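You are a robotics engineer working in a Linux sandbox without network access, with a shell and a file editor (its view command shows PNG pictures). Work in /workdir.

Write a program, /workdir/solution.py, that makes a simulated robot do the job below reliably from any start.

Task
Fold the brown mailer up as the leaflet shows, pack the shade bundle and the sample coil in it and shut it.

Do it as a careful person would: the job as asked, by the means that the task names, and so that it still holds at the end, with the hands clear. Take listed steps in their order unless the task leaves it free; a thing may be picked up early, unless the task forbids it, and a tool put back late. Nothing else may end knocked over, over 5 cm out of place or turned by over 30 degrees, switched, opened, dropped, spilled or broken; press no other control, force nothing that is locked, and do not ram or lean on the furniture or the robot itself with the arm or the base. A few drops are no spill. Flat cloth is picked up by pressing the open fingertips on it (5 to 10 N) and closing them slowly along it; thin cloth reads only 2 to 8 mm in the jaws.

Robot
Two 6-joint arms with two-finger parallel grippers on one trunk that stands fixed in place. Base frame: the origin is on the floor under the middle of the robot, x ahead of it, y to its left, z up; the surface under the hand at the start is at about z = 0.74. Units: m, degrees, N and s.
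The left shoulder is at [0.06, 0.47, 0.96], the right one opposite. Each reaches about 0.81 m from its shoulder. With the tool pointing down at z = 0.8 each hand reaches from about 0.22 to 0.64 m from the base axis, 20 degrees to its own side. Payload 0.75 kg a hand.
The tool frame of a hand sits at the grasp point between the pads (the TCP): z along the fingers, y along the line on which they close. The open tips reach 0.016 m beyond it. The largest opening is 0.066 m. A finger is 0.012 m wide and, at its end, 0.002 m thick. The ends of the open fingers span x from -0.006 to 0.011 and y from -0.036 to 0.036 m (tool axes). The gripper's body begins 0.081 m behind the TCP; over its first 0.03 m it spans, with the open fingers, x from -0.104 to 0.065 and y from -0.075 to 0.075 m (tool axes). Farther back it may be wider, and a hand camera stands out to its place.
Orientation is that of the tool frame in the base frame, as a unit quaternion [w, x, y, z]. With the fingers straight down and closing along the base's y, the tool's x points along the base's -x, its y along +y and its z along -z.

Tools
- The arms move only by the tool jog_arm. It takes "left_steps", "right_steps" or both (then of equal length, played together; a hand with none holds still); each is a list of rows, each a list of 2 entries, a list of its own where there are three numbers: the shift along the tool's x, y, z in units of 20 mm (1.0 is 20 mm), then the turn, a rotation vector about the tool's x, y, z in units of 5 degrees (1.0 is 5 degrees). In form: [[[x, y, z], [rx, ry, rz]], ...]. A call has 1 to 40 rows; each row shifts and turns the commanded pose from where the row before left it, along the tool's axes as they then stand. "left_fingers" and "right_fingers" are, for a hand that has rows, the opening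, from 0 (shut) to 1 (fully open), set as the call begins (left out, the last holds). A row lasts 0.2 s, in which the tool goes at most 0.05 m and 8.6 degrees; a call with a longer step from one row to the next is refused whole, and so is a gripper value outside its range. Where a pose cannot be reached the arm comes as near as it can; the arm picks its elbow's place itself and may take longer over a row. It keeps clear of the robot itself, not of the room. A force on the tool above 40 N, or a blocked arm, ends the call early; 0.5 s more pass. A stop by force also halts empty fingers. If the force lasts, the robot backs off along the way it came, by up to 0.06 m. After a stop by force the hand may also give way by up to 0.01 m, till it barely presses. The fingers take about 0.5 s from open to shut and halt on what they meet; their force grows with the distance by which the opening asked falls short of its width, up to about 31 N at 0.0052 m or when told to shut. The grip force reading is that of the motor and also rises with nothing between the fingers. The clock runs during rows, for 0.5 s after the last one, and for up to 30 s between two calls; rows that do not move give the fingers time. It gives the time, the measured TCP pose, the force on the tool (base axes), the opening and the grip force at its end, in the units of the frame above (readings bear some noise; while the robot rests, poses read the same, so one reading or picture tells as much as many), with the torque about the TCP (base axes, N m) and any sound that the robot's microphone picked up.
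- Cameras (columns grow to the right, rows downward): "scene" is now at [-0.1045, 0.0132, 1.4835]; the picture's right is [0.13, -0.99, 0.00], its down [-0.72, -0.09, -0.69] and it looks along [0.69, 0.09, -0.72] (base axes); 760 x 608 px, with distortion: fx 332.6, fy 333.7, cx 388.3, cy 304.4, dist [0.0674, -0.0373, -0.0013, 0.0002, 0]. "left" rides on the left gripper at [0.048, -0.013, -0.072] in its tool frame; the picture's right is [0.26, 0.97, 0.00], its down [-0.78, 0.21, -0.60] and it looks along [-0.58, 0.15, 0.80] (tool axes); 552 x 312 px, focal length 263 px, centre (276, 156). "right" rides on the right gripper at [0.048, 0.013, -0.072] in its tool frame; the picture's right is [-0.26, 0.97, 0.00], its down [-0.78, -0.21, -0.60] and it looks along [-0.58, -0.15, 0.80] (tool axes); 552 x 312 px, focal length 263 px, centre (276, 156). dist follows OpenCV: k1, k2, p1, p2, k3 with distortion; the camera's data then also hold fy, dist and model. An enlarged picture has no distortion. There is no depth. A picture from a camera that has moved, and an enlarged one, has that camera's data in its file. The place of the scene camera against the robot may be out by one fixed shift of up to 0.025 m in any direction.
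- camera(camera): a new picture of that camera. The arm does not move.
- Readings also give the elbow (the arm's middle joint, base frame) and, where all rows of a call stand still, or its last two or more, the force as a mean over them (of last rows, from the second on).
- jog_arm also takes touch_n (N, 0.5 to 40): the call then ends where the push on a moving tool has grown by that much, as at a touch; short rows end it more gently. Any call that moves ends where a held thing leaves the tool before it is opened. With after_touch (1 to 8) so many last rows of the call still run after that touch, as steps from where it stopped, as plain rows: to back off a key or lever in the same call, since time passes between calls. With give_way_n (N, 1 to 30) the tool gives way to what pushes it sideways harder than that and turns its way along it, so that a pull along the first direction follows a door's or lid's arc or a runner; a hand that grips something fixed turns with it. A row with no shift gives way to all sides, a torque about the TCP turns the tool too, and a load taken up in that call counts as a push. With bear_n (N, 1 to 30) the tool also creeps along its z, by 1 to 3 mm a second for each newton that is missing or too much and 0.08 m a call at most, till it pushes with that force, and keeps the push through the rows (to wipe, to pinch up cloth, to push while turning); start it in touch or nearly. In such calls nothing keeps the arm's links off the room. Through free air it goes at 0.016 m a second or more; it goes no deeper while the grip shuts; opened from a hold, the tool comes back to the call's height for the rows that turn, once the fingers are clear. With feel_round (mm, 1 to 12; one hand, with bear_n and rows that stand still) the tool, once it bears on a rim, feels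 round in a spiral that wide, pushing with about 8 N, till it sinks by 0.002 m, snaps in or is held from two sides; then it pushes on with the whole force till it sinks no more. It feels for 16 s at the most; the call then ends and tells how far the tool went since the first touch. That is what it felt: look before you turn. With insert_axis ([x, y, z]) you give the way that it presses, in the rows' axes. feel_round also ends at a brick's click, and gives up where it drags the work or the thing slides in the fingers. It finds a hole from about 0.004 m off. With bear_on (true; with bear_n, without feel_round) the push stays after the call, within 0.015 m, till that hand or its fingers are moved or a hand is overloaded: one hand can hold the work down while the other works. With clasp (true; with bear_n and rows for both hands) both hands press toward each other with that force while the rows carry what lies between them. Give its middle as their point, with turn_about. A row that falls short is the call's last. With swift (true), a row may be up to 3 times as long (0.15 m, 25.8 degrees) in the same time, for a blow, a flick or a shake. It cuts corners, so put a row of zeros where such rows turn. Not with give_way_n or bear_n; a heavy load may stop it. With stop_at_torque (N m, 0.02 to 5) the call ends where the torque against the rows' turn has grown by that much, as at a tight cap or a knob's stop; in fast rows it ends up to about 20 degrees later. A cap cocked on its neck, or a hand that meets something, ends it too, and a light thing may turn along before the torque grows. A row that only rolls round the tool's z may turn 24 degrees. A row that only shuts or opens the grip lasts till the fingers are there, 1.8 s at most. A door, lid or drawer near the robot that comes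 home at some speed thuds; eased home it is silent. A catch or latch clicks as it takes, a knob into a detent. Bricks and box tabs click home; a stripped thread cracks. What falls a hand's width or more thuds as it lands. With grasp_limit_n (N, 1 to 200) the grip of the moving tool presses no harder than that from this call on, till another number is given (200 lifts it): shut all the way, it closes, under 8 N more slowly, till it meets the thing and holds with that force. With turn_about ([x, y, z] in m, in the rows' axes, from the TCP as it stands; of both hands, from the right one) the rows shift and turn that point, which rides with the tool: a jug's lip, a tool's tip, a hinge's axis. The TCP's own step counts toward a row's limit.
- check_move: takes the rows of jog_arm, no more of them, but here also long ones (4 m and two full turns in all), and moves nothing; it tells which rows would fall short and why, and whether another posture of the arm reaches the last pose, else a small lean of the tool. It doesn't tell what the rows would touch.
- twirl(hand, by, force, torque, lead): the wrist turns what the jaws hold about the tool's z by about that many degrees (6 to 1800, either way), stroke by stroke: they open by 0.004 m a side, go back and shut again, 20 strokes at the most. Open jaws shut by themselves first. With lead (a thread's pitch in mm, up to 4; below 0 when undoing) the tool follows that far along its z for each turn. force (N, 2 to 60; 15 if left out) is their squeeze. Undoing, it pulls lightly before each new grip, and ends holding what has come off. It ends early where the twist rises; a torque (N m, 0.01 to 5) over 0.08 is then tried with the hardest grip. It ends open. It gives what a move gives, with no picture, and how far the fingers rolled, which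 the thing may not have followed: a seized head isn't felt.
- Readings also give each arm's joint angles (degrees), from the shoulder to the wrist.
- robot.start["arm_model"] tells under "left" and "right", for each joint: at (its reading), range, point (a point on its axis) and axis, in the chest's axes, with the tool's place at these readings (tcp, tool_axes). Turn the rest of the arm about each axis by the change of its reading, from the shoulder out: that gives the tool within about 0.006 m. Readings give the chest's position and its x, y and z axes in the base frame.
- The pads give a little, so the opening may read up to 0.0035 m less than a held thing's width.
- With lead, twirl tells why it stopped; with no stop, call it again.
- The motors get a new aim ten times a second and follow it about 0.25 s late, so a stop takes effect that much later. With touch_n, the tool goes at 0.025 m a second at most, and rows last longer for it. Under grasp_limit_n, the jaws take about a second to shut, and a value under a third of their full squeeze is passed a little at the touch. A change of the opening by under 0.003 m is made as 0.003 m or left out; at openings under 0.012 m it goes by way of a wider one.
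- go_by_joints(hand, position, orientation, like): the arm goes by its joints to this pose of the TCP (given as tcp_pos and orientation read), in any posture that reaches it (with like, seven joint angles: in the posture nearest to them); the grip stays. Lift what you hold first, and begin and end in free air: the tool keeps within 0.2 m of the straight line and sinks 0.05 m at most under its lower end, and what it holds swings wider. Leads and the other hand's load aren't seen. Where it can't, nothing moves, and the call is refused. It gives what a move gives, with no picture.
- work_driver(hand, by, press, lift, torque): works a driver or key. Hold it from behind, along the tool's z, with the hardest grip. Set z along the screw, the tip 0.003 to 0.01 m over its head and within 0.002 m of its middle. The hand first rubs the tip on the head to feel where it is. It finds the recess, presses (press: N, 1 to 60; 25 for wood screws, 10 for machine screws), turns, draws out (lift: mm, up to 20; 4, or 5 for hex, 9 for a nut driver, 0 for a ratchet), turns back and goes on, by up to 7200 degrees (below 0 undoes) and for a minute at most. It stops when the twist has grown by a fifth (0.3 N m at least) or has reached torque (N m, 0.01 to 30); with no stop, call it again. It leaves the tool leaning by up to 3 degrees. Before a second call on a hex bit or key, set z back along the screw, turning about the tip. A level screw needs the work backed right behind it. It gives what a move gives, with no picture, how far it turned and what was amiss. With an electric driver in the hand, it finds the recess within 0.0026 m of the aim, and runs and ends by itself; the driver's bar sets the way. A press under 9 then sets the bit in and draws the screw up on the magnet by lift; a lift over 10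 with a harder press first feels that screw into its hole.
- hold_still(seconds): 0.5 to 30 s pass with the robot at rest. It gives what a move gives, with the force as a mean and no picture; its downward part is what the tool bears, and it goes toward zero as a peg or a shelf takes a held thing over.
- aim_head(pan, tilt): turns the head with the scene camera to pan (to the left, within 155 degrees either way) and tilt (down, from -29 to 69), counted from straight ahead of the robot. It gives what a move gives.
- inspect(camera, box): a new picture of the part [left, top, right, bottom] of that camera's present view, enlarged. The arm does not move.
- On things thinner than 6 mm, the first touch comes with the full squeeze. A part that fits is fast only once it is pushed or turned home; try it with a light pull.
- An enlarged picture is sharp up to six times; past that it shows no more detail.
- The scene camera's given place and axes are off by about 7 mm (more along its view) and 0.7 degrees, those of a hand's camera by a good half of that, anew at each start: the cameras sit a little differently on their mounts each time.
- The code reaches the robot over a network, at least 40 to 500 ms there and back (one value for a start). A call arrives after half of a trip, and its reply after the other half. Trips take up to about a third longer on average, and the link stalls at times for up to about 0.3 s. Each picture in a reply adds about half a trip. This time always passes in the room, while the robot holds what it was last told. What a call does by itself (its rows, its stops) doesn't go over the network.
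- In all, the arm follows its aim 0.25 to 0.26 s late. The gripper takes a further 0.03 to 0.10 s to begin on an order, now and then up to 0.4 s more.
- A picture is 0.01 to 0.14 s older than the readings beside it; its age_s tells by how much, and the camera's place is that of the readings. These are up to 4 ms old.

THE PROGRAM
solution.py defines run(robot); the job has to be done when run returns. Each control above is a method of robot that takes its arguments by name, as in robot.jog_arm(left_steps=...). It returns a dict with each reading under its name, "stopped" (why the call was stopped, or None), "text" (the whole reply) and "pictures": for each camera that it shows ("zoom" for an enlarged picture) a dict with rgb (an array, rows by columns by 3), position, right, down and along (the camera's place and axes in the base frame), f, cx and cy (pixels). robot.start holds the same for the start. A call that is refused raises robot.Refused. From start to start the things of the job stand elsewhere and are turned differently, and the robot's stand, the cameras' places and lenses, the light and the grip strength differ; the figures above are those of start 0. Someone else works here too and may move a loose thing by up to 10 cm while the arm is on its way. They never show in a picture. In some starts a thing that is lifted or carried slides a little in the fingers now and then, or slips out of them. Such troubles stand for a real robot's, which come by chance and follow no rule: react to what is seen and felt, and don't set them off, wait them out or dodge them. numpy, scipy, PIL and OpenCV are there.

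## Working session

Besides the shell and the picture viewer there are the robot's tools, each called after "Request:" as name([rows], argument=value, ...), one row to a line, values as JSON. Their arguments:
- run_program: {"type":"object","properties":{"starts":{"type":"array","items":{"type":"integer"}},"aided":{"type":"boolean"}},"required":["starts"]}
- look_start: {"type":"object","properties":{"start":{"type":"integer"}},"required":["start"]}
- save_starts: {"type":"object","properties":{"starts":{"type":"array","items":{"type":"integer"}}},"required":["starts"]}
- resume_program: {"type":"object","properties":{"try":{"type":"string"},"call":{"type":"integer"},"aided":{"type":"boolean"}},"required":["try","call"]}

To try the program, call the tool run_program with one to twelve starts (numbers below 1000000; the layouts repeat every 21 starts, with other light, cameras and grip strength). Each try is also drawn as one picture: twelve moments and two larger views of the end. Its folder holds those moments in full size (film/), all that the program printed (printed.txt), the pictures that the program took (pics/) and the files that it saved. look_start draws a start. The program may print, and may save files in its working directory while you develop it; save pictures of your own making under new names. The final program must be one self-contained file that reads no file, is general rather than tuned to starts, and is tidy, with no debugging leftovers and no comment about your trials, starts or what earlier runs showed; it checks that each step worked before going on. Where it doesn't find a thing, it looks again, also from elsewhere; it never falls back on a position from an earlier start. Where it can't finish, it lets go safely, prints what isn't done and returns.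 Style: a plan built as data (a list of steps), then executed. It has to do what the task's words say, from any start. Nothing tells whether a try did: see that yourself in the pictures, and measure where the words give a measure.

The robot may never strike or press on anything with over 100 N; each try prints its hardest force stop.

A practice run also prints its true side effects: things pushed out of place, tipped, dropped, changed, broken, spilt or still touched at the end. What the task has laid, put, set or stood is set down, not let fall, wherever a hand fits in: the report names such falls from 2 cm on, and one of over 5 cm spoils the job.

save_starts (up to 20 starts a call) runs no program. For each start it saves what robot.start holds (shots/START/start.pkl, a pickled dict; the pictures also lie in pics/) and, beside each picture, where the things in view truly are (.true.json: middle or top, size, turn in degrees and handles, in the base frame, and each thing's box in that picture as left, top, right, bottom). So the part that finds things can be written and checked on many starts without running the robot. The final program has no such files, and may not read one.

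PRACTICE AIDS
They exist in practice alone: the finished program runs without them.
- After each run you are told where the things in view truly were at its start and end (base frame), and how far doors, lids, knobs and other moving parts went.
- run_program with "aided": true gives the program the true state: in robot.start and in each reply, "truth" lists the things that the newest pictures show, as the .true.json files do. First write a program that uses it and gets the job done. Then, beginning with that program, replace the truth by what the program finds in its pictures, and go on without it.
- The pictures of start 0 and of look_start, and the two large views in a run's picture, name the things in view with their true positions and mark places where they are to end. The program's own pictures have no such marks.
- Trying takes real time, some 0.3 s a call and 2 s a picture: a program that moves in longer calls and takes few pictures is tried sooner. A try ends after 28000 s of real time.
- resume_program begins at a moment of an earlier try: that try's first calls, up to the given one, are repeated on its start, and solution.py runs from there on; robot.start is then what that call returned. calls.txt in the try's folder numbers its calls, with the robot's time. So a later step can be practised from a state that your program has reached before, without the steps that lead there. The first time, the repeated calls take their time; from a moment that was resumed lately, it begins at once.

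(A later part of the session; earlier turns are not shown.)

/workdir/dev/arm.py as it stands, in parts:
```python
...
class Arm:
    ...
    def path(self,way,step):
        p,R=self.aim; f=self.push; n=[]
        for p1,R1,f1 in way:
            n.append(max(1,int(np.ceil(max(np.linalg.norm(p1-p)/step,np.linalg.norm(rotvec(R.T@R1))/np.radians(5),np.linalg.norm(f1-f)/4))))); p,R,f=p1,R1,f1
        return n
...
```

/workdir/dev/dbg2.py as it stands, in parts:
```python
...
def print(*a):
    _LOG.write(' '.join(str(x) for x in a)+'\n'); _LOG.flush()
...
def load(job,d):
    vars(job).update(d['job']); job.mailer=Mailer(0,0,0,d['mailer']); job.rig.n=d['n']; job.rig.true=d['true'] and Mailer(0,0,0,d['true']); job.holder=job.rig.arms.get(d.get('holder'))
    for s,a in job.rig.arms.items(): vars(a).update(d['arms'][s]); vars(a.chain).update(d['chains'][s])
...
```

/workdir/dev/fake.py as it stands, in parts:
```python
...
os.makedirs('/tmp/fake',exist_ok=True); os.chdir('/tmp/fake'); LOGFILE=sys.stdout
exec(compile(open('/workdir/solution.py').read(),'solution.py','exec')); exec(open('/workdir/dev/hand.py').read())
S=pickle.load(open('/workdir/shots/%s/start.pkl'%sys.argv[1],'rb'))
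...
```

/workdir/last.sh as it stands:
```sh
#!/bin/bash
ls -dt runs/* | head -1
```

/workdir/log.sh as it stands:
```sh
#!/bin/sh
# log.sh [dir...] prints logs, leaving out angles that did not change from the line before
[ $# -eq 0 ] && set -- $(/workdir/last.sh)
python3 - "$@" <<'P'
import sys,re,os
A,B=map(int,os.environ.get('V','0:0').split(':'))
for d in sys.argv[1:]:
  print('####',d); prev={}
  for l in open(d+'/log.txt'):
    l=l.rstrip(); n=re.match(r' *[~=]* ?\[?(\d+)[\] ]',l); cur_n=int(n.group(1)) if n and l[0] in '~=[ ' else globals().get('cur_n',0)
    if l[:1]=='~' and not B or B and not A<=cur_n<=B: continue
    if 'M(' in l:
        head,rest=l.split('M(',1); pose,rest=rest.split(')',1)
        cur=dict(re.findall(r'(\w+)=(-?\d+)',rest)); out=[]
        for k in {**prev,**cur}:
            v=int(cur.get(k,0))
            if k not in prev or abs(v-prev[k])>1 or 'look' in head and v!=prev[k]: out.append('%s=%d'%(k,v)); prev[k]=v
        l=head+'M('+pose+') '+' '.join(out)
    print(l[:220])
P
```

Request:
resume_program(try="runs/085_start16", call=385, aided=true)

```text
start 16: the program ran to its end; ended at 1117 s after 25 calls; force stops 0; side effects: none; picture: runs/087_start16/film.png
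truly, at the start (base frame, m): brown mailer middle [0.428, 0.073, 0.741], turned 89.0 degrees; shade bundle middle [0.321, -0.32, 0.748], turned -51.0 degrees; brown mailer inside top [0.424, 0.073, 0.743], turned 89.0 degrees; sample coil middle [0.399, 0.38, 0.749], turned -148.0 degrees; brown mailer right wall top middle [0.431, 0.228, 0.741], turned to -0.0 degrees (shut 90.0, open 0.0); brown mailer right outer wall middle [0.431, 0.196, 0.741], turned to -0.0 degrees (shut 90.0, open 0.0); brown mailer right inner wall middle [0.432, 0.26, 0.741], turned to -0.0 degrees (shut 90.0, open 0.0); brown mailer right back ear middle [0.351, 0.186, 0.741], turned to 0.0 degrees (shut 90.0, open 0.0); brown mailer right front ear middle [0.51, 0.184, 0.741], turned to -0.0 degrees (shut 90.0, open 0.0); brown mailer right lid wing middle [0.27, 0.179, 0.741], turned to 0.0 degrees (shut 90.0, open 0.0); brown mailer back wall middle [0.347, 0.074, 0.741], turned to -0.0 degrees (shut 90.0, open 0.0); brown mailer front wall middle [0.509, 0.071, 0.741], turned to 0.0 degrees (shut 90.0, open 0.0); brown mailer left back ear middle [0.347, -0.038, 0.741], turned to 0.0 degrees (shut 90.0, open 0.0); brown mailer left inner wall middle [0.425, -0.115, 0.741], turned to -0.0 degrees (shut 90.0, open 0.0); brown mailer left wall top middle [0.426, -0.083, 0.741], turned to -0.0 degrees (shut 90.0, open 0.0); brown mailer left lid wing middle [0.266, -0.028, 0.741], turned to 0.0 degrees (shut 90.0, open 0.0)
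truly, at the end (base frame, m): brown mailer middle [0.357, -0.002, 0.741], turned -87.0 degrees; brown mailer left wall top middle [0.352, 0.088, 0.801], turned to 89.8 degrees (shut 90.0, open 0.0); brown mailer right wall top middle [0.361, -0.092, 0.801], turned to 88.4 degrees (shut 90.0, open 0.0); brown mailer left outer wall middle [0.352, 0.092, 0.771], turned to 89.5 degrees (shut 90.0, open 0.0); brown mailer right outer wall middle [0.362, -0.095, 0.771], turned to 89.5 degrees (shut 90.0, open 0.0); brown mailer right front ear middle [0.332, -0.093, 0.77], turned to 89.4 degrees (shut 90.0, open 0.0); brown mailer left front ear middle [0.323, 0.087, 0.77], turned to 89.4 degrees (shut 90.0, open 0.0); brown mailer left inner wall middle [0.353, 0.085, 0.772], turned to 89.5 degrees (shut 90.0, open 0.0); brown mailer right inner wall middle [0.361, -0.088, 0.772], turned to 90.9 degrees (shut 90.0, open 0.0); brown mailer left lid wing middle [0.354, 0.077, 0.777], turned to 99.8 degrees (shut 90.0, open 0.0); brown mailer right lid wing middle [0.362, -0.08, 0.777], turned to 99.9 degrees (shut 90.0, open 0.0); brown mailer lid middle [0.357, -0.002, 0.798], turned to 91.4 degrees (shut 90.0, open 0.0); brown mailer front wall middle [0.305, -0.004, 0.771], turned to 89.1 degrees (shut 90.0, open 0.0); brown mailer tuck flap middle [0.308, -0.004, 0.77], turned to 88.2 degrees (shut 90.0, open 0.0); brown mailer back wall middle [0.408, 0.001, 0.771], turned to 91.3 degrees (shut 90.0, open 0.0)
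truly, parts that move: brown mailer right wall top turns from 90 (shut) to 0 (open) degrees: -0 at the start, -0 to 88.4 on the way, 88.4 at the end; brown mailer right outer wall turns from 90 (shut) to 0 (open) degrees: -0 at the start, -0 to 90.4 on the way, 89.5 at the end; brown mailer right inner wall turns from 90 (shut) to 0 (open) degrees: -0 at the start, -0 to 91.9 on the way, 90.9 at the end; brown mailer right back ear turns from 90 (shut) to 0 (open) degrees: 0 at the start, 0 to 0 on the way, 0 at the end; brown mailer right front ear turns from 90 (shut) to 0 (open) degrees: -0 at the start, -0 to 90 on the way, 89.4 at the end; brown mailer right lid wing turns from 90 (shut) to 0 (open) degrees: 0 at the start, 0 to 100 on the way, 99.9 at the end; brown mailer back wall turns from 90 (shut) to 0 (open) degrees: -0 at the start, -0 to 91.3 on the way, 91.3 at the end; brown mailer front wall turns from 90 (shut) to 0 (open) degrees: 0 at the start, 0 to 89.4 on the way, 89.1 at the end
```

```bash
cd /workdir && ./log.sh | cut -c1-160 | tail -n +6 | head -28
```

```text
[389] look M(357,-2,-87.2) 
[390] r [ 88 18 163] e[1 0 1] F[ 2 -4 1] M(357,-2,-87.0) 
[391] r [86 17 63] e[-2 -1 1] F[ 1 2 16] M(357,-2,-87.0) 
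[392] l [-29 136 197] e[1 2 0] F[-7 -6 -1] r [86 17 63] e[-2 -1 1] F[ 1 2 16] M(357,-2,-87.0) 
[393] l [ 0 93 136] e[-1 3 1] F[ 8 8 -1] r [86 17 63] e[-2 -1 1] F[ 0 1 16] M(357,-2,-87.0) Lid=-24
[394] l [ -1 60 145] e[-1 4 2] F[ 7 7 -1] r [86 16 63] e[-2 -1 1] F[-1 3 17] M(357,-2,-87.0) B=91 Lid=-6
[395] l [ 1 23 139] e[ 1 -3 -1] F[7 5 0] r [86 16 63] e[-2 -1 1] F[-1 2 17] M(357,-2,-87.0) Lid=19
[396] l [ -1 -1 109] e[-1 0 1] F[-6 -4 3] r [86 16 63] e[-2 -1 1] F[ 0 1 16] M(357,-2,-87.0) Lid=47
[397] l [ 1 4 104] e[ 0 -1 1] F[-6 -3 3] r [87 16 63] e[-2 -1 1] F[ 1 2 16] M(357,-1,-87.0) T=67
[398] l [ 1 4 101] e[ 0 0 -2] F[7 4 0] r [87 16 63] e[-2 -1 1] F[ 1 2 16] M(357,-1,-87.0) Lid=50 T=80
[399] l [ 2 2 101] e[ 1 -2 -1] F[6 2 0] r [87 16 63] e[-2 -1 1] F[ 0 1 16] M(357,-1,-87.0) T=92
[400] l [ 2 1 103] e[ 1 -4 0] F[6 2 1] r [87 16 63] e[-2 -1 1] F[ 1 2 16] M(357,-1,-87.0) T=102
[401] l [ 2 -1 101] e[ 1 -5 0] F[5 0 1] r [87 16 63] e[-2 -1 1] F[ 1 3 17] M(357,-1,-87.0) Lid=54 T=113
[402] l [ 2 -5 96] e[ 1 -3 2] F[ 1 -3 4] r [87 16 63] e[-2 -1 1] F[ 1 1 17] M(357,-1,-87.0) Lid=59
[403] l [ 2 -9 87] e[ 1 -3 1] F[ 0 -3 5] r [87 16 63] e[-2 -1 1] F[ 1 2 16] M(357,-1,-87.0) Lid=68
[404] l [ 1 -11 78] e[ 1 -2 0] F[-3 -3 4] r [87 16 63] e[-2 -1 1] F[ 1 1 17] M(357,-1,-87.0) Lid=75 T=101
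[405] l [-4 -9 73] e[-5 7 -3] F[7 6 0] r [87 16 63] e[-2 -1 1] F[ 0 2 15] M(357,-1,-87.0) Lid=78
[406] l [ -6 -15 59] e[-7 3 -1] F[-1 2 16] r [87 16 63] e[-2 -1 1] F[ 1 2 16] M(357,-1,-87.0) Lid=91 T=88
[408] l [-13 -17 137] e[ 0 0 -1] F[ 0 -1 -3] r [119 17 127] e[-2 0 0] F[-2 4 -3] M(357,-2,-87.0) 
   saved 408
== park
   saved 409
== look
[410] look M(357,-2,-87.2) Li=90
   saved 410
```

```bash
cd /workdir
cat > dev/data.py <<'E'
import pickle,glob,cv2,numpy as np
def looks(pat='0[6-9]*'):
    for f in sorted(glob.glob('/workdir/runs/%s/looks.pkl'%pat)):
        try: L=pickle.load(open(f,'rb'))
        except Exception: continue
        if L and L[0]['kind']=='scene': yield f.split('/')[-2],L
def cam(l): return {**l['camera'],'rgb':cv2.imdecode(l['camera']['rgb'],1)}
E
python3 - <<'E'
import sys; sys.path.insert(0,'/workdir/dev')
from data import *
for n,L in looks(): print(n,len(L),end='; ')
L=dict(looks('085_start14'))['085_start14']
ims=[]
for i,l in enumerate(L):
    if l['kind']=='look': print(i,l['step'][:22],end=' | ')
print({k:(v if k!='rgb' else cam(L[3])['rgb'].shape) for k,v in L[3]['camera'].items()})
sel=[i for i,l in enumerate(L) if l['kind']=='look']
pick=[sel[k] for k in (3,4,5,6,7,9,13,16,17,22,26,29,31,33,36,-1)]
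for i in pick:
    im=cam(L[i])['rgb'][...,::-1].copy(); im=cv2.resize(im,(480,384),interpolation=cv2.INTER_AREA); cv2.putText(im,'%d %s'%(i,L[i]['step']),(4,14),0,.5,(0,0,255),1); ims.append(im)
cv2.imwrite('/tmp/m.png',np.vstack([np.hstack(ims[k:k+4]) for k in range(0,16,4)]))
E
```

```text
067_start1 27; 067_start3 26; 067_start4 32; 071_start0 18; 071_start5 51; 071_start6 40; 071_start8 27; 076_start10 15; 076_start11 15; 076_start12 13; 076_start9 18; 080_start10 25; 080_start11 48; 080_start12 24; 080_start9 47; 085_start13 43; 085_start14 46; 085_start15 23; 085_start16 48; 2 calibrate the arms | 7 lay the blank crosswis | 8 lay the blank crosswis | 9 lay the blank crosswis | 10 fold up the front wall | 11 lift the back wall | 12 fold up the back wall | 13 turn the mailer to fac | 14 fold in the left front | 15 fold in the left front | 16 fold in the left back  | 17 fold in the right fron | 18 fold in the right fron | 19 fold in the right fron | 20 fold in the right back | 21 set the back wall upri | 22 roll the right side wa | 23 lock the right side wa | 24 roll the left side wal | 25 roll the left side wal | 26 roll the left side wal | 27 lock the left side wal | 28 pack the bundle | 31 pack the bundle | 34 pack the coil | 35 fold the tuck flap | 36 fold the tuck flap | 37 fold the right wing | 38 crease the right wing | 39 crease the right wing | 40 fold the left wing | 41 fold the left wing | 42 fold the left wing | 43 crease the left wing | 44 shut the lid | 45 shut the lid | {'position': array([-1.1580e-01,  1.0000e-04,  1.4686e+00]), 'right': array([ 0.0016, -1.    ,  0.    ]), 'down': array([-0.8182, -0.0013, -0.5749]), 'along': array([ 0.5749,  0.0009, -0.8182]), 'f': 1362.1, 'cx': -102.3, 'cy': 368.6, 'age_s': 0.022, 'rgb': (607, 760, 3)}Traceback (most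 recent call last):
  File "<stdin>", line 10, in <module>
IndexError: list index out of range
```

View /tmp/m.png

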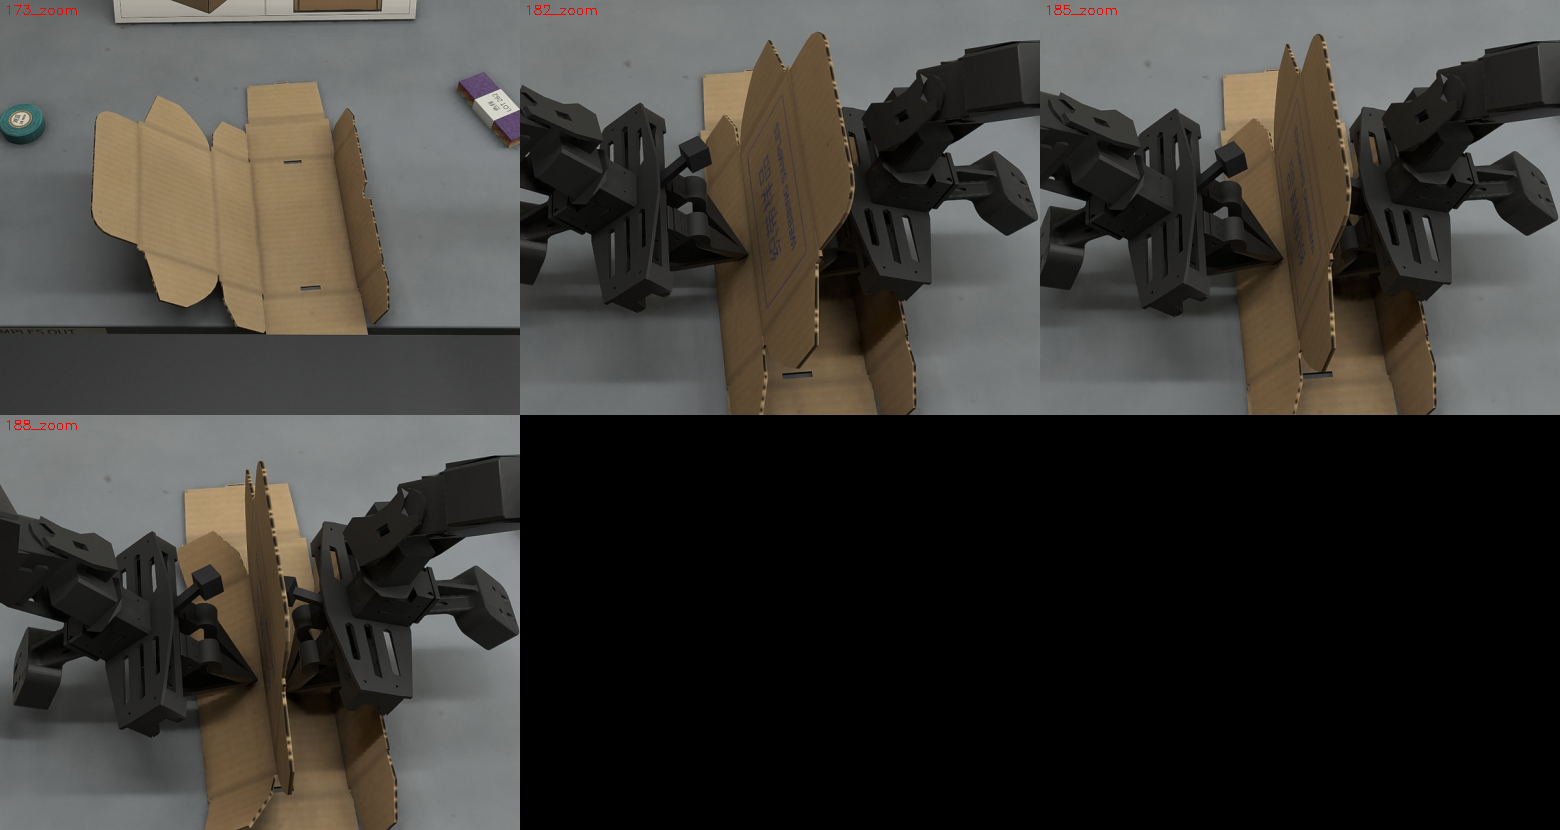

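```bash
cd /workdir && ls && wc -l src/* dev/*.py
```

```text
dev
last.sh
log.sh
pics
runs
shots
solution.py
src
start0
    55 src/a_base.py
   231 src/b_arm.py
   102 src/c_model.py
   174 src/d_see.py
    45 src/e_job.py
   557 src/f_steps.py
    80 src/g_plan.py
    88 dev/arm.py
    38 dev/base.py
     7 dev/data.py
    41 dev/dbg.py
    91 dev/dbg2.py
    25 dev/e1.py
    15 dev/e2.py
    40 dev/e3.py
     9 dev/e4.py
    28 dev/e5.py
     8 dev/e6.py
    18 dev/e7.py
    15 dev/e8.py
    50 dev/fake.py
    28 dev/fitb.py
    26 dev/fitc.py
    16 dev/fitk.py
    62 dev/fuzz.py
    17 dev/hand.py
    12 dev/k1.py
     9 dev/lib.py
     8 dev/mk.py
    59 dev/model.py
     8 dev/mont.py
     6 dev/reach.py
    18 dev/rect.py
    15 dev/rect2.py
    58 dev/see.py
    10 dev/sum.py
    46 dev/t1.py
    15 dev/t2.py
    42 dev/t3.py
    12 dev/t4.py
    34 dev/t5.py
    20 dev/t6.py
    12 dev/t7.py
    11 dev/t8.py
    12 dev/t9.py
    51 dev/x.py
  2324 total
```

```bash
cd /workdir && cat src/a_base.py src/b_arm.py src/c_model.py
```

```text
"""Folds the brown mailer as its leaflet shows, packs the shade bundle and the sample coil, and shuts it."""
import re
from collections import Counter, namedtuple
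from functools import partial

import cv2
import numpy as np
from scipy.optimize import least_squares
from scipy.spatial.transform import Rotation

TABLE = .74
UP = np.array([0, 0, 1.])
SIDES = ('left', 'right')


class Trouble(Exception):
    """A step did not go as planned."""


def unit(v):
    return np.asarray(v, float) / np.linalg.norm(v)


def turn(v):
    return Rotation.from_rotvec(v).as_matrix()


def rotvec(R):
    return Rotation.from_matrix(R).as_rotvec()


def sin(degrees):
    return np.sin(np.radians(degrees))


def cos(degrees):
    return np.cos(np.radians(degrees))


def wrap(degrees, period=360):
    return (degrees + period / 2) % period - period / 2


def tool(lean, tilt, face):
    """Tool axes for a hand that leans by tilt degrees toward the level direction lean, its camera side toward face."""
    return pointing(-UP * cos(tilt) - unit([*lean[:2], 0]) * sin(tilt), face)


def pointing(way, face):
    """Tool axes for fingers that point along way, the hand's camera side toward face."""
    z = unit(way)
    y = unit(np.cross(z, face))
    return np.column_stack([np.cross(y, z), y, z])


# ---------------------------------------------------------------- arms

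TIP = np.array([.003, 0, .0165])
JOINTS = [0, 1, 3, 4, 5, 6]
SAG = np.radians([0, 1.138, 1.081, 4.2, 2.7, 0])
FRICTION = np.radians([.247, .673, .40, .14, .1, .32])
STIFFNESS = np.array([80, 350, 270, 80, 80, 14.])


class Chain:
    """Kinematics of one arm, from the robot's arm model."""

    def __init__(self, start, side):
        model = start['arm_model'][side]
        chest, origin = np.array(start['chest axes']).T, np.array(start['chest position'])
        self.zero, self.limits = np.radians(model['at'])[JOINTS], np.radians(model['range'])[JOINTS]
        self.points = np.array(model['point'])[JOINTS] @ chest.T + origin
        self.axes = np.array([unit(chest @ model['axis'][j]) for j in JOINTS])
        self.tcp = chest @ model['tcp'] + origin
        self.tool = turn(rotvec(chest @ np.array(model['tool_axes']).T))

    def forward(self, q):
        """TCP, tool axes, and the joints' points and axes."""
        R, t, points, axes = np.eye(3), np.zeros(3), [], []
        for point, axis, step in zip(self.points, self.axes, turn(self.axes * (q - self.zero)[:, None])):
            points.append(R @ point + t)
            axes.append(R @ axis)
            R, t = R @ step, t + R @ (point - step @ point)
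        return R @ self.tcp + t, R @ self.tool, np.array(points), np.array(axes)

    def inverse(self, p, R, q):
        """Joint angles near q for a TCP pose, or None."""
        for _ in range(60):
            p1, R1, points, axes = self.forward(q)
            error = np.r_[p - p1, .2 * rotvec(R @ R1.T)]
            if np.linalg.norm(error) < 1e-4:
                return q
            J = np.r_[np.cross(axes, p1 - points).T, .2 * axes.T]
            step = np.linalg.solve(J.T @ J + 2e-5 * np.eye(6), J.T @ error)
            q = np.clip(q + step * min(1, .4 / np.abs(step).max()), *self.limits.T)
        return None

    def posture(self, p, R):
        """Joint angles for a TCP pose with the elbow up and the wrist bent down, or None."""
        for forearm, roll in ((0, 0), (0, 130), (0, -130), (100, 0), (100, -130), (-100, 130), (-100, 0)):
            q = self.inverse(p, R, np.radians([40, 25, 80, forearm, 60, roll]))
            if q is not None and q[4] > 0:
                return q
        return None

    def weight(self, q):
        p, R, points, axes = self.forward(q)
        torque = np.zeros(6)
        for centre, mass, n in ((points[2], .8, 2), (points[4], .6, 3), (p - R[:, 2] * .1, 1.2, 6)):
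            torque[:n] -= mass * np.cross(axes[:n], centre - points[:n])[:, 2]
        return torque


class Arm:
    """Turns wanted fingertip poses and forces into rows, allowing for joint offsets, sag, friction and give."""

    def __init__(self, start, side):
        self.side, self.chain = side, Chain(start, side)
        self.sign = 1 if side == 'left' else -1
        self.bias, self.point, self.opening = np.zeros(6), TIP, 1.
        self.read(start)
        self.rest(self.chain.forward(self.q - SAG * self.chain.weight(self.q))[:2])

    def read(self, reply):
        w, x, y, z = reply[self.side + '_orientation']
        self.reading = np.array(reply[self.side + '_tcp_pos']), Rotation.from_quat([x, y, z, w]).as_matrix()
        self.q = np.radians(reply[self.side + '_joint angles'])[JOINTS]
        self.force, self.gap = np.array(reply[self.side + '_ft_force']), reply[self.side + '_finger_gap']

    def rest(self, command):
        """Takes up planning from where the arm is, with the given pose as its standing command."""
        self.command, self.planned = command, self.q + self.bias
        self.push, self.give, self.drift = np.zeros(3), np.zeros(6), np.zeros(6)

    def corrected(self, reading, q, bias):
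        """True TCP pose for a read one, given the joints' offsets."""
        p0, R0 = self.chain.forward(q)[:2]
        p1, R1 = self.chain.forward(q + bias)[:2]
        return reading[0] + p1 - p0, R1 @ R0.T @ reading[1]

    @property
    def tip(self):
        p, R = self.corrected(self.reading, self.q, self.bias)
        return p + R @ self.point

    @property
    def aim(self):
        p, R = self.chain.forward(self.planned)[:2]
        return p + R @ self.point, R

    def finger(self, R, toward, gap):
        """Makes the fingertip that lies toward a direction the working point."""
        self.point = TIP + [0, np.sign(R[:, 1] @ toward) * gap / 2, 0]

    def row(self, q, push):
        """The pose to command for the arm to stand at q and exert push."""
        p, R, points, axes = self.chain.forward(q)
        give = np.cross(axes, p + R @ self.point - points) @ push / STIFFNESS
        self.drift = np.clip(self.drift + (q + give - self.planned - self.give) / np.radians(.1), -1, 1)
        self.planned, self.push, self.give = q, push, give
        weight = self.chain.weight(q)
        friction = FRICTION * [1, max(.4, abs(weight[1] - give[1] * STIFFNESS[1] / 12)), 1, 1, 1, 1]
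        return self.chain.forward(q - self.bias - SAG * weight + friction * self.drift + give)[:2]

    def steps(self, poses):
        """Rows of jog_arm that lead the command through poses."""
        rows = []
        for p, R in poses:
            (p0, R0), self.command = self.command, (p, R)
            rows.append([(R0.T @ (p - p0) / .02).tolist(), (np.degrees(rotvec(R0.T @ R)) / 5).tolist()])
        return rows

    def length(self, p, R, push, step):
        """Rows that a straight move takes."""
        p0, R0 = self.aim
        return max(np.linalg.norm(p - p0) / step, np.linalg.norm(rotvec(R0.T @ R)) / np.radians(5),
                   np.linalg.norm(push - self.push) / 4)

    def line(self, p, R, push, count):
        (p0, R0), push0, rows = self.aim, self.push, []
        for k in np.arange(1, count + 1) / count:
            Rk = R0 @ turn(rotvec(R0.T @ R) * k)
            q = self.chain.inverse(p0 + (p - p0) * k - Rk @ self.point, Rk, self.planned)
            if q is None or np.abs(q - self.planned).max() > .4:
                raise Trouble(f'the {self.side} arm cannot follow its path')
            rows.append(self.row(q, push0 + (push - push0) * k))
        return rows

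    def swing(self, p, R):
        """Rows that bring the hand to a pose by its joints, never lower than the ends of the move."""
        goal, start = self.chain.posture(p - R @ self.point, R), self.planned
        if goal is None:
            raise Trouble(f'the {self.side} arm cannot reach its place')
        floor, poses = min(p[2], self.aim[0][2]), []
        for k in np.linspace(0, 1, 81)[1:]:
            q = start + (goal - start) * k
            pk, Rk = self.chain.forward(q)[:2]
            lifted = self.chain.inverse(pk + UP * max(0, floor - (pk + Rk @ self.point)[2]), Rk, q)
            poses.append(q if lifted is None else lifted)
        rows = []
        for q, after in zip(poses, poses[1:] + [None]):
            (p0, R0), (p1, R1) = self.chain.forward(self.planned)[:2], self.chain.forward(q if after is None else after)[:2]
            if after is None or np.linalg.norm(p1 - p0) > .03 or np.linalg.norm(rotvec(R0.T @ R1)) > np.radians(7):
                rows.append(self.row(q, np.zeros(3)))
        return rows


class Rig:
    """Both arms. A waypoint is (fingertip place, tool axes) or (fingertip place, tool axes, force to exert)."""

    def __init__(self, robot):
        self.robot, self.heard, self.carrying = robot, '', False
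        self.arms = {side: Arm(robot.start, side) for side in SIDES}

    def call(self, name, **arguments):
        try:
            reply = getattr(self.robot, name)(**arguments)
        except self.robot.Refused as refusal:
            raise Trouble(f'{name} was refused: {refusal}')
        if 'left_tcp_pos' in reply:
            for arm in self.arms.values():
                arm.read(reply)
        self.heard += reply['text']
        return reply

    def play(self, poses, grip, pause=0, **options):
        """Commands the poses row by row. A brushed flap that leaves the fingers ends a call, but not the move."""
        count, done, moving = max(len(own) for own in poses.values()) + pause, 0, list(poses)
        poses = {arm: (poses.get(arm) or [arm.command]) for arm in self.arms.values()}
        while done < count:
            arguments = {}
            for arm in moving:
                arguments[arm.side + '_steps'] = arm.steps((poses[arm] + poses[arm][-1:] * count)[done:min(done + 40, count)])
                if arm in grip:
                    arm.opening = arguments[arm.side + '_fingers'] = float(grip[arm])
            stopped = self.call('jog_arm', **arguments, **options)['stopped']
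            if not stopped:
                done += 40
            elif 'left the tool' in stopped and not self.carrying:
                row = re.search(r'row (\d+)', stopped)
                done = min(done + int(row.group(1)), count - 1) if row else count - 1
                for arm, own in poses.items():
                    arm.command = own[min(max(done - 1, 0), len(own) - 1)]
                    self.anchor(arm)
            else:
                for arm in poses:
                    arm.rest(arm.reading)
                raise Trouble(f'a move was stopped: {stopped}')

    def plan(self, make, grip, pause=0):
        """Plays the rows that make() gives; if they cannot be made, the arms' plans stay as they were."""
        before = [(arm, dict(vars(arm))) for arm in self.arms.values()]
        try:
            rows = make()
        except Trouble:
            for arm, state in before:
                vars(arm).update(state)
            raise
        self.play(rows, grip or {}, pause)

    def move(self, ways, step=.02, grip=None, pause=0):
        """Leads one arm or both, in time with each other, along straight lines through their waypoints."""
        def make():
            rows = {arm: [] for arm in ways}
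            for points in zip(*ways.values()):
                points = [(np.asarray(w[0], float), w[1], np.asarray(w[2] if len(w) > 2 else (0, 0, 0), float)) for w in points]
                count = int(max(arm.length(*w, step) for arm, w in zip(ways, points))) + 1
                for arm, w in zip(ways, points):
                    rows[arm] += arm.line(*w, count)
            return rows
        self.plan(make, grip, pause)

    def swing(self, poses, grip=None):
        self.plan(lambda: {arm: arm.swing(np.asarray(p, float), R) for arm, (p, R) in poses.items()}, grip)

    def anchor(self, arm):
        """Sends the planned command as an absolute pose, so that later rows start from a known one."""
        p, R = arm.command
        x, y, z, w = Rotation.from_matrix(R).as_quat().tolist()
        self.call('go_by_joints', hand=arm.side, position=p.tolist(), orientation=[w, x, y, z],
                  like=np.degrees(np.insert(arm.q, 2, 0)).tolist())

    def grip(self, openings, limit=200):
        self.play({arm: [] for arm in openings}, openings, 4 if limit == 200 else 8, grasp_limit_n=limit)


# ---------------------------------------------------------------- the mailer

CARD = .0028


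def mirrored(half):
    return half + [(-x, y) for x, y in half[::-1]]


def panel_table():
    """Panels of the flat blank in mm: name -> (parent, point on the crease, outward direction, outline)."""
    ear = [(90, 54), (133, 54.3), (137, 58.5), (137, 91.5), (112.5, 106.3), (90, 107.5)]
    wing = [(82.2, 112.5), (88, 113.5), (97, 116.5), (106, 122), (116, 131), (124, 141.5), (131.7, 154), (131.7, 185.5), (82.2, 203)]
    panels = {
        'base': (None, None, None, mirrored([(93.3, -51.5), (93.3, 51.5)])),
        'front': ('base', (0, -51.5), (0, -1), mirrored([(4, -99), (9, -103), (10.5, -108.7), (90, -108.7), (90, -51.5)])),
        'back': ('base', (0, 51.5), (0, 1), mirrored([(90, 51.5), (90, 110.3)])),
        'lid': ('back', (0, 110.3), (0, 1), mirrored([(82.2, 110.3), (82.2, 210)])),
        'tuck': ('lid', (0, 210), (0, 1), mirrored([(77.5, 210), (77.5, 243), (75, 253), (70, 259), (63, 262.5), (57, 263.5)]))}
    for s, side in ((-1, 'left'), (1, 'right')):
        for name, parent, x, outline in (
                ('front ear', 'front', 90, [(x, -y) for x, y in ear]),
                ('back ear', 'back', 90, ear),
                ('wing', 'lid', 82.2, wing),
                ('outer', 'base', 93.3, [(93.3, -52.3), (152.3, -52.3), (152.3, 52.3), (93.3, 52.3)]),
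                ('top', side + ' outer', 152.3, [(152.3, -48.5), (159.1, -48.5), (159.1, 48.5), (152.3, 48.5)]),
                ('inner', side + ' top', 159.1, [(159.1, -48.5), (215.6, -45.7), (215.6, 45.7), (159.1, 48.5)])):
            panels[side + ' ' + name] = (parent, (s * x, 0), (s, 0), [(s * x, y) for x, y in outline])
    return panels


PANELS = panel_table()


class Mailer:
    """Place (x, y, yaw in degrees) and crease angles of the mailer."""

    def __init__(self, x, y, yaw, angles=()):
        self.state = {'x': x, 'y': y, 'yaw': yaw, **{name: 0. for name in PANELS if name != 'base'}, **dict(angles)}

    def changed(self, changes):
        return Mailer(0, 0, 0, {**self.state, **changes})

    def shifted(self, by):
        return self.changed({'x': self['x'] + by[0], 'y': self['y'] + by[1]})

    def __getitem__(self, name):
        return self.state[name]

    @property
    def axes(self):
        return turn(UP * np.radians(self.state['yaw']))

    def at(self, x, y, z=0):
        """Base-frame point for mailer coordinates in mm, z counted from the table."""
        return np.array([self.state['x'], self.state['y'], TABLE]) + self.axes @ np.array([x, y, z]) / 1e3

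    def way(self, x, y, z=0):
        """Base-frame vector for one in the mailer's axes."""
        return self.axes @ np.array([x, y, z], float)

    def frames(self):
        """Rotation and shift that carry each panel's flat coordinates (m, from the card's middle) to the base frame."""
        out = {'base': (self.axes, self.at(0, 0) + UP * CARD / 2)}
        for name, (parent, point, way, _) in PANELS.items():
            if parent:
                R, t = out[parent]
                fold = turn(np.array([way[1], -way[0], 0]) * np.radians(self.state[name]))
                point = np.array([*point, 0]) / 1e3
                out[name] = (R @ fold, t + R @ (point - fold @ point))
        return out

    def on(self, panel, x, y, z=0):
        """Base-frame point for flat coordinates in mm that ride with a panel; z counts from its middle, inward."""
        R, t = self.frames()[panel]
        return t + R @ np.array([x, y, z]) / 1e3

    def along(self, panel, x, y, z=0):
        """Base-frame vector for one in a panel's own axes."""
        return self.frames()[panel][0] @ np.array([x, y, z], float)


class Crease:
    """A crease on the table: a point of it, and the level direction in which its panel lies when flat."""

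    def __init__(self, point, out):
        self.point, self.out = point, out

    def turned(self, angle):
        return turn(np.cross(self.out, UP) * np.radians(angle))

    def way(self, angle, along, across):
        """Vector with parts along the panel and across it, inward, when the panel stands at angle."""
        return self.turned(angle) @ (self.out * along + UP * across)

    def at(self, angle, along, across=0):
        return self.point + self.way(angle, along, across) / 1e3

    def angle(self, point):
        return np.degrees(np.arctan2((point - self.point) @ UP, (point - self.point) @ self.out))
```

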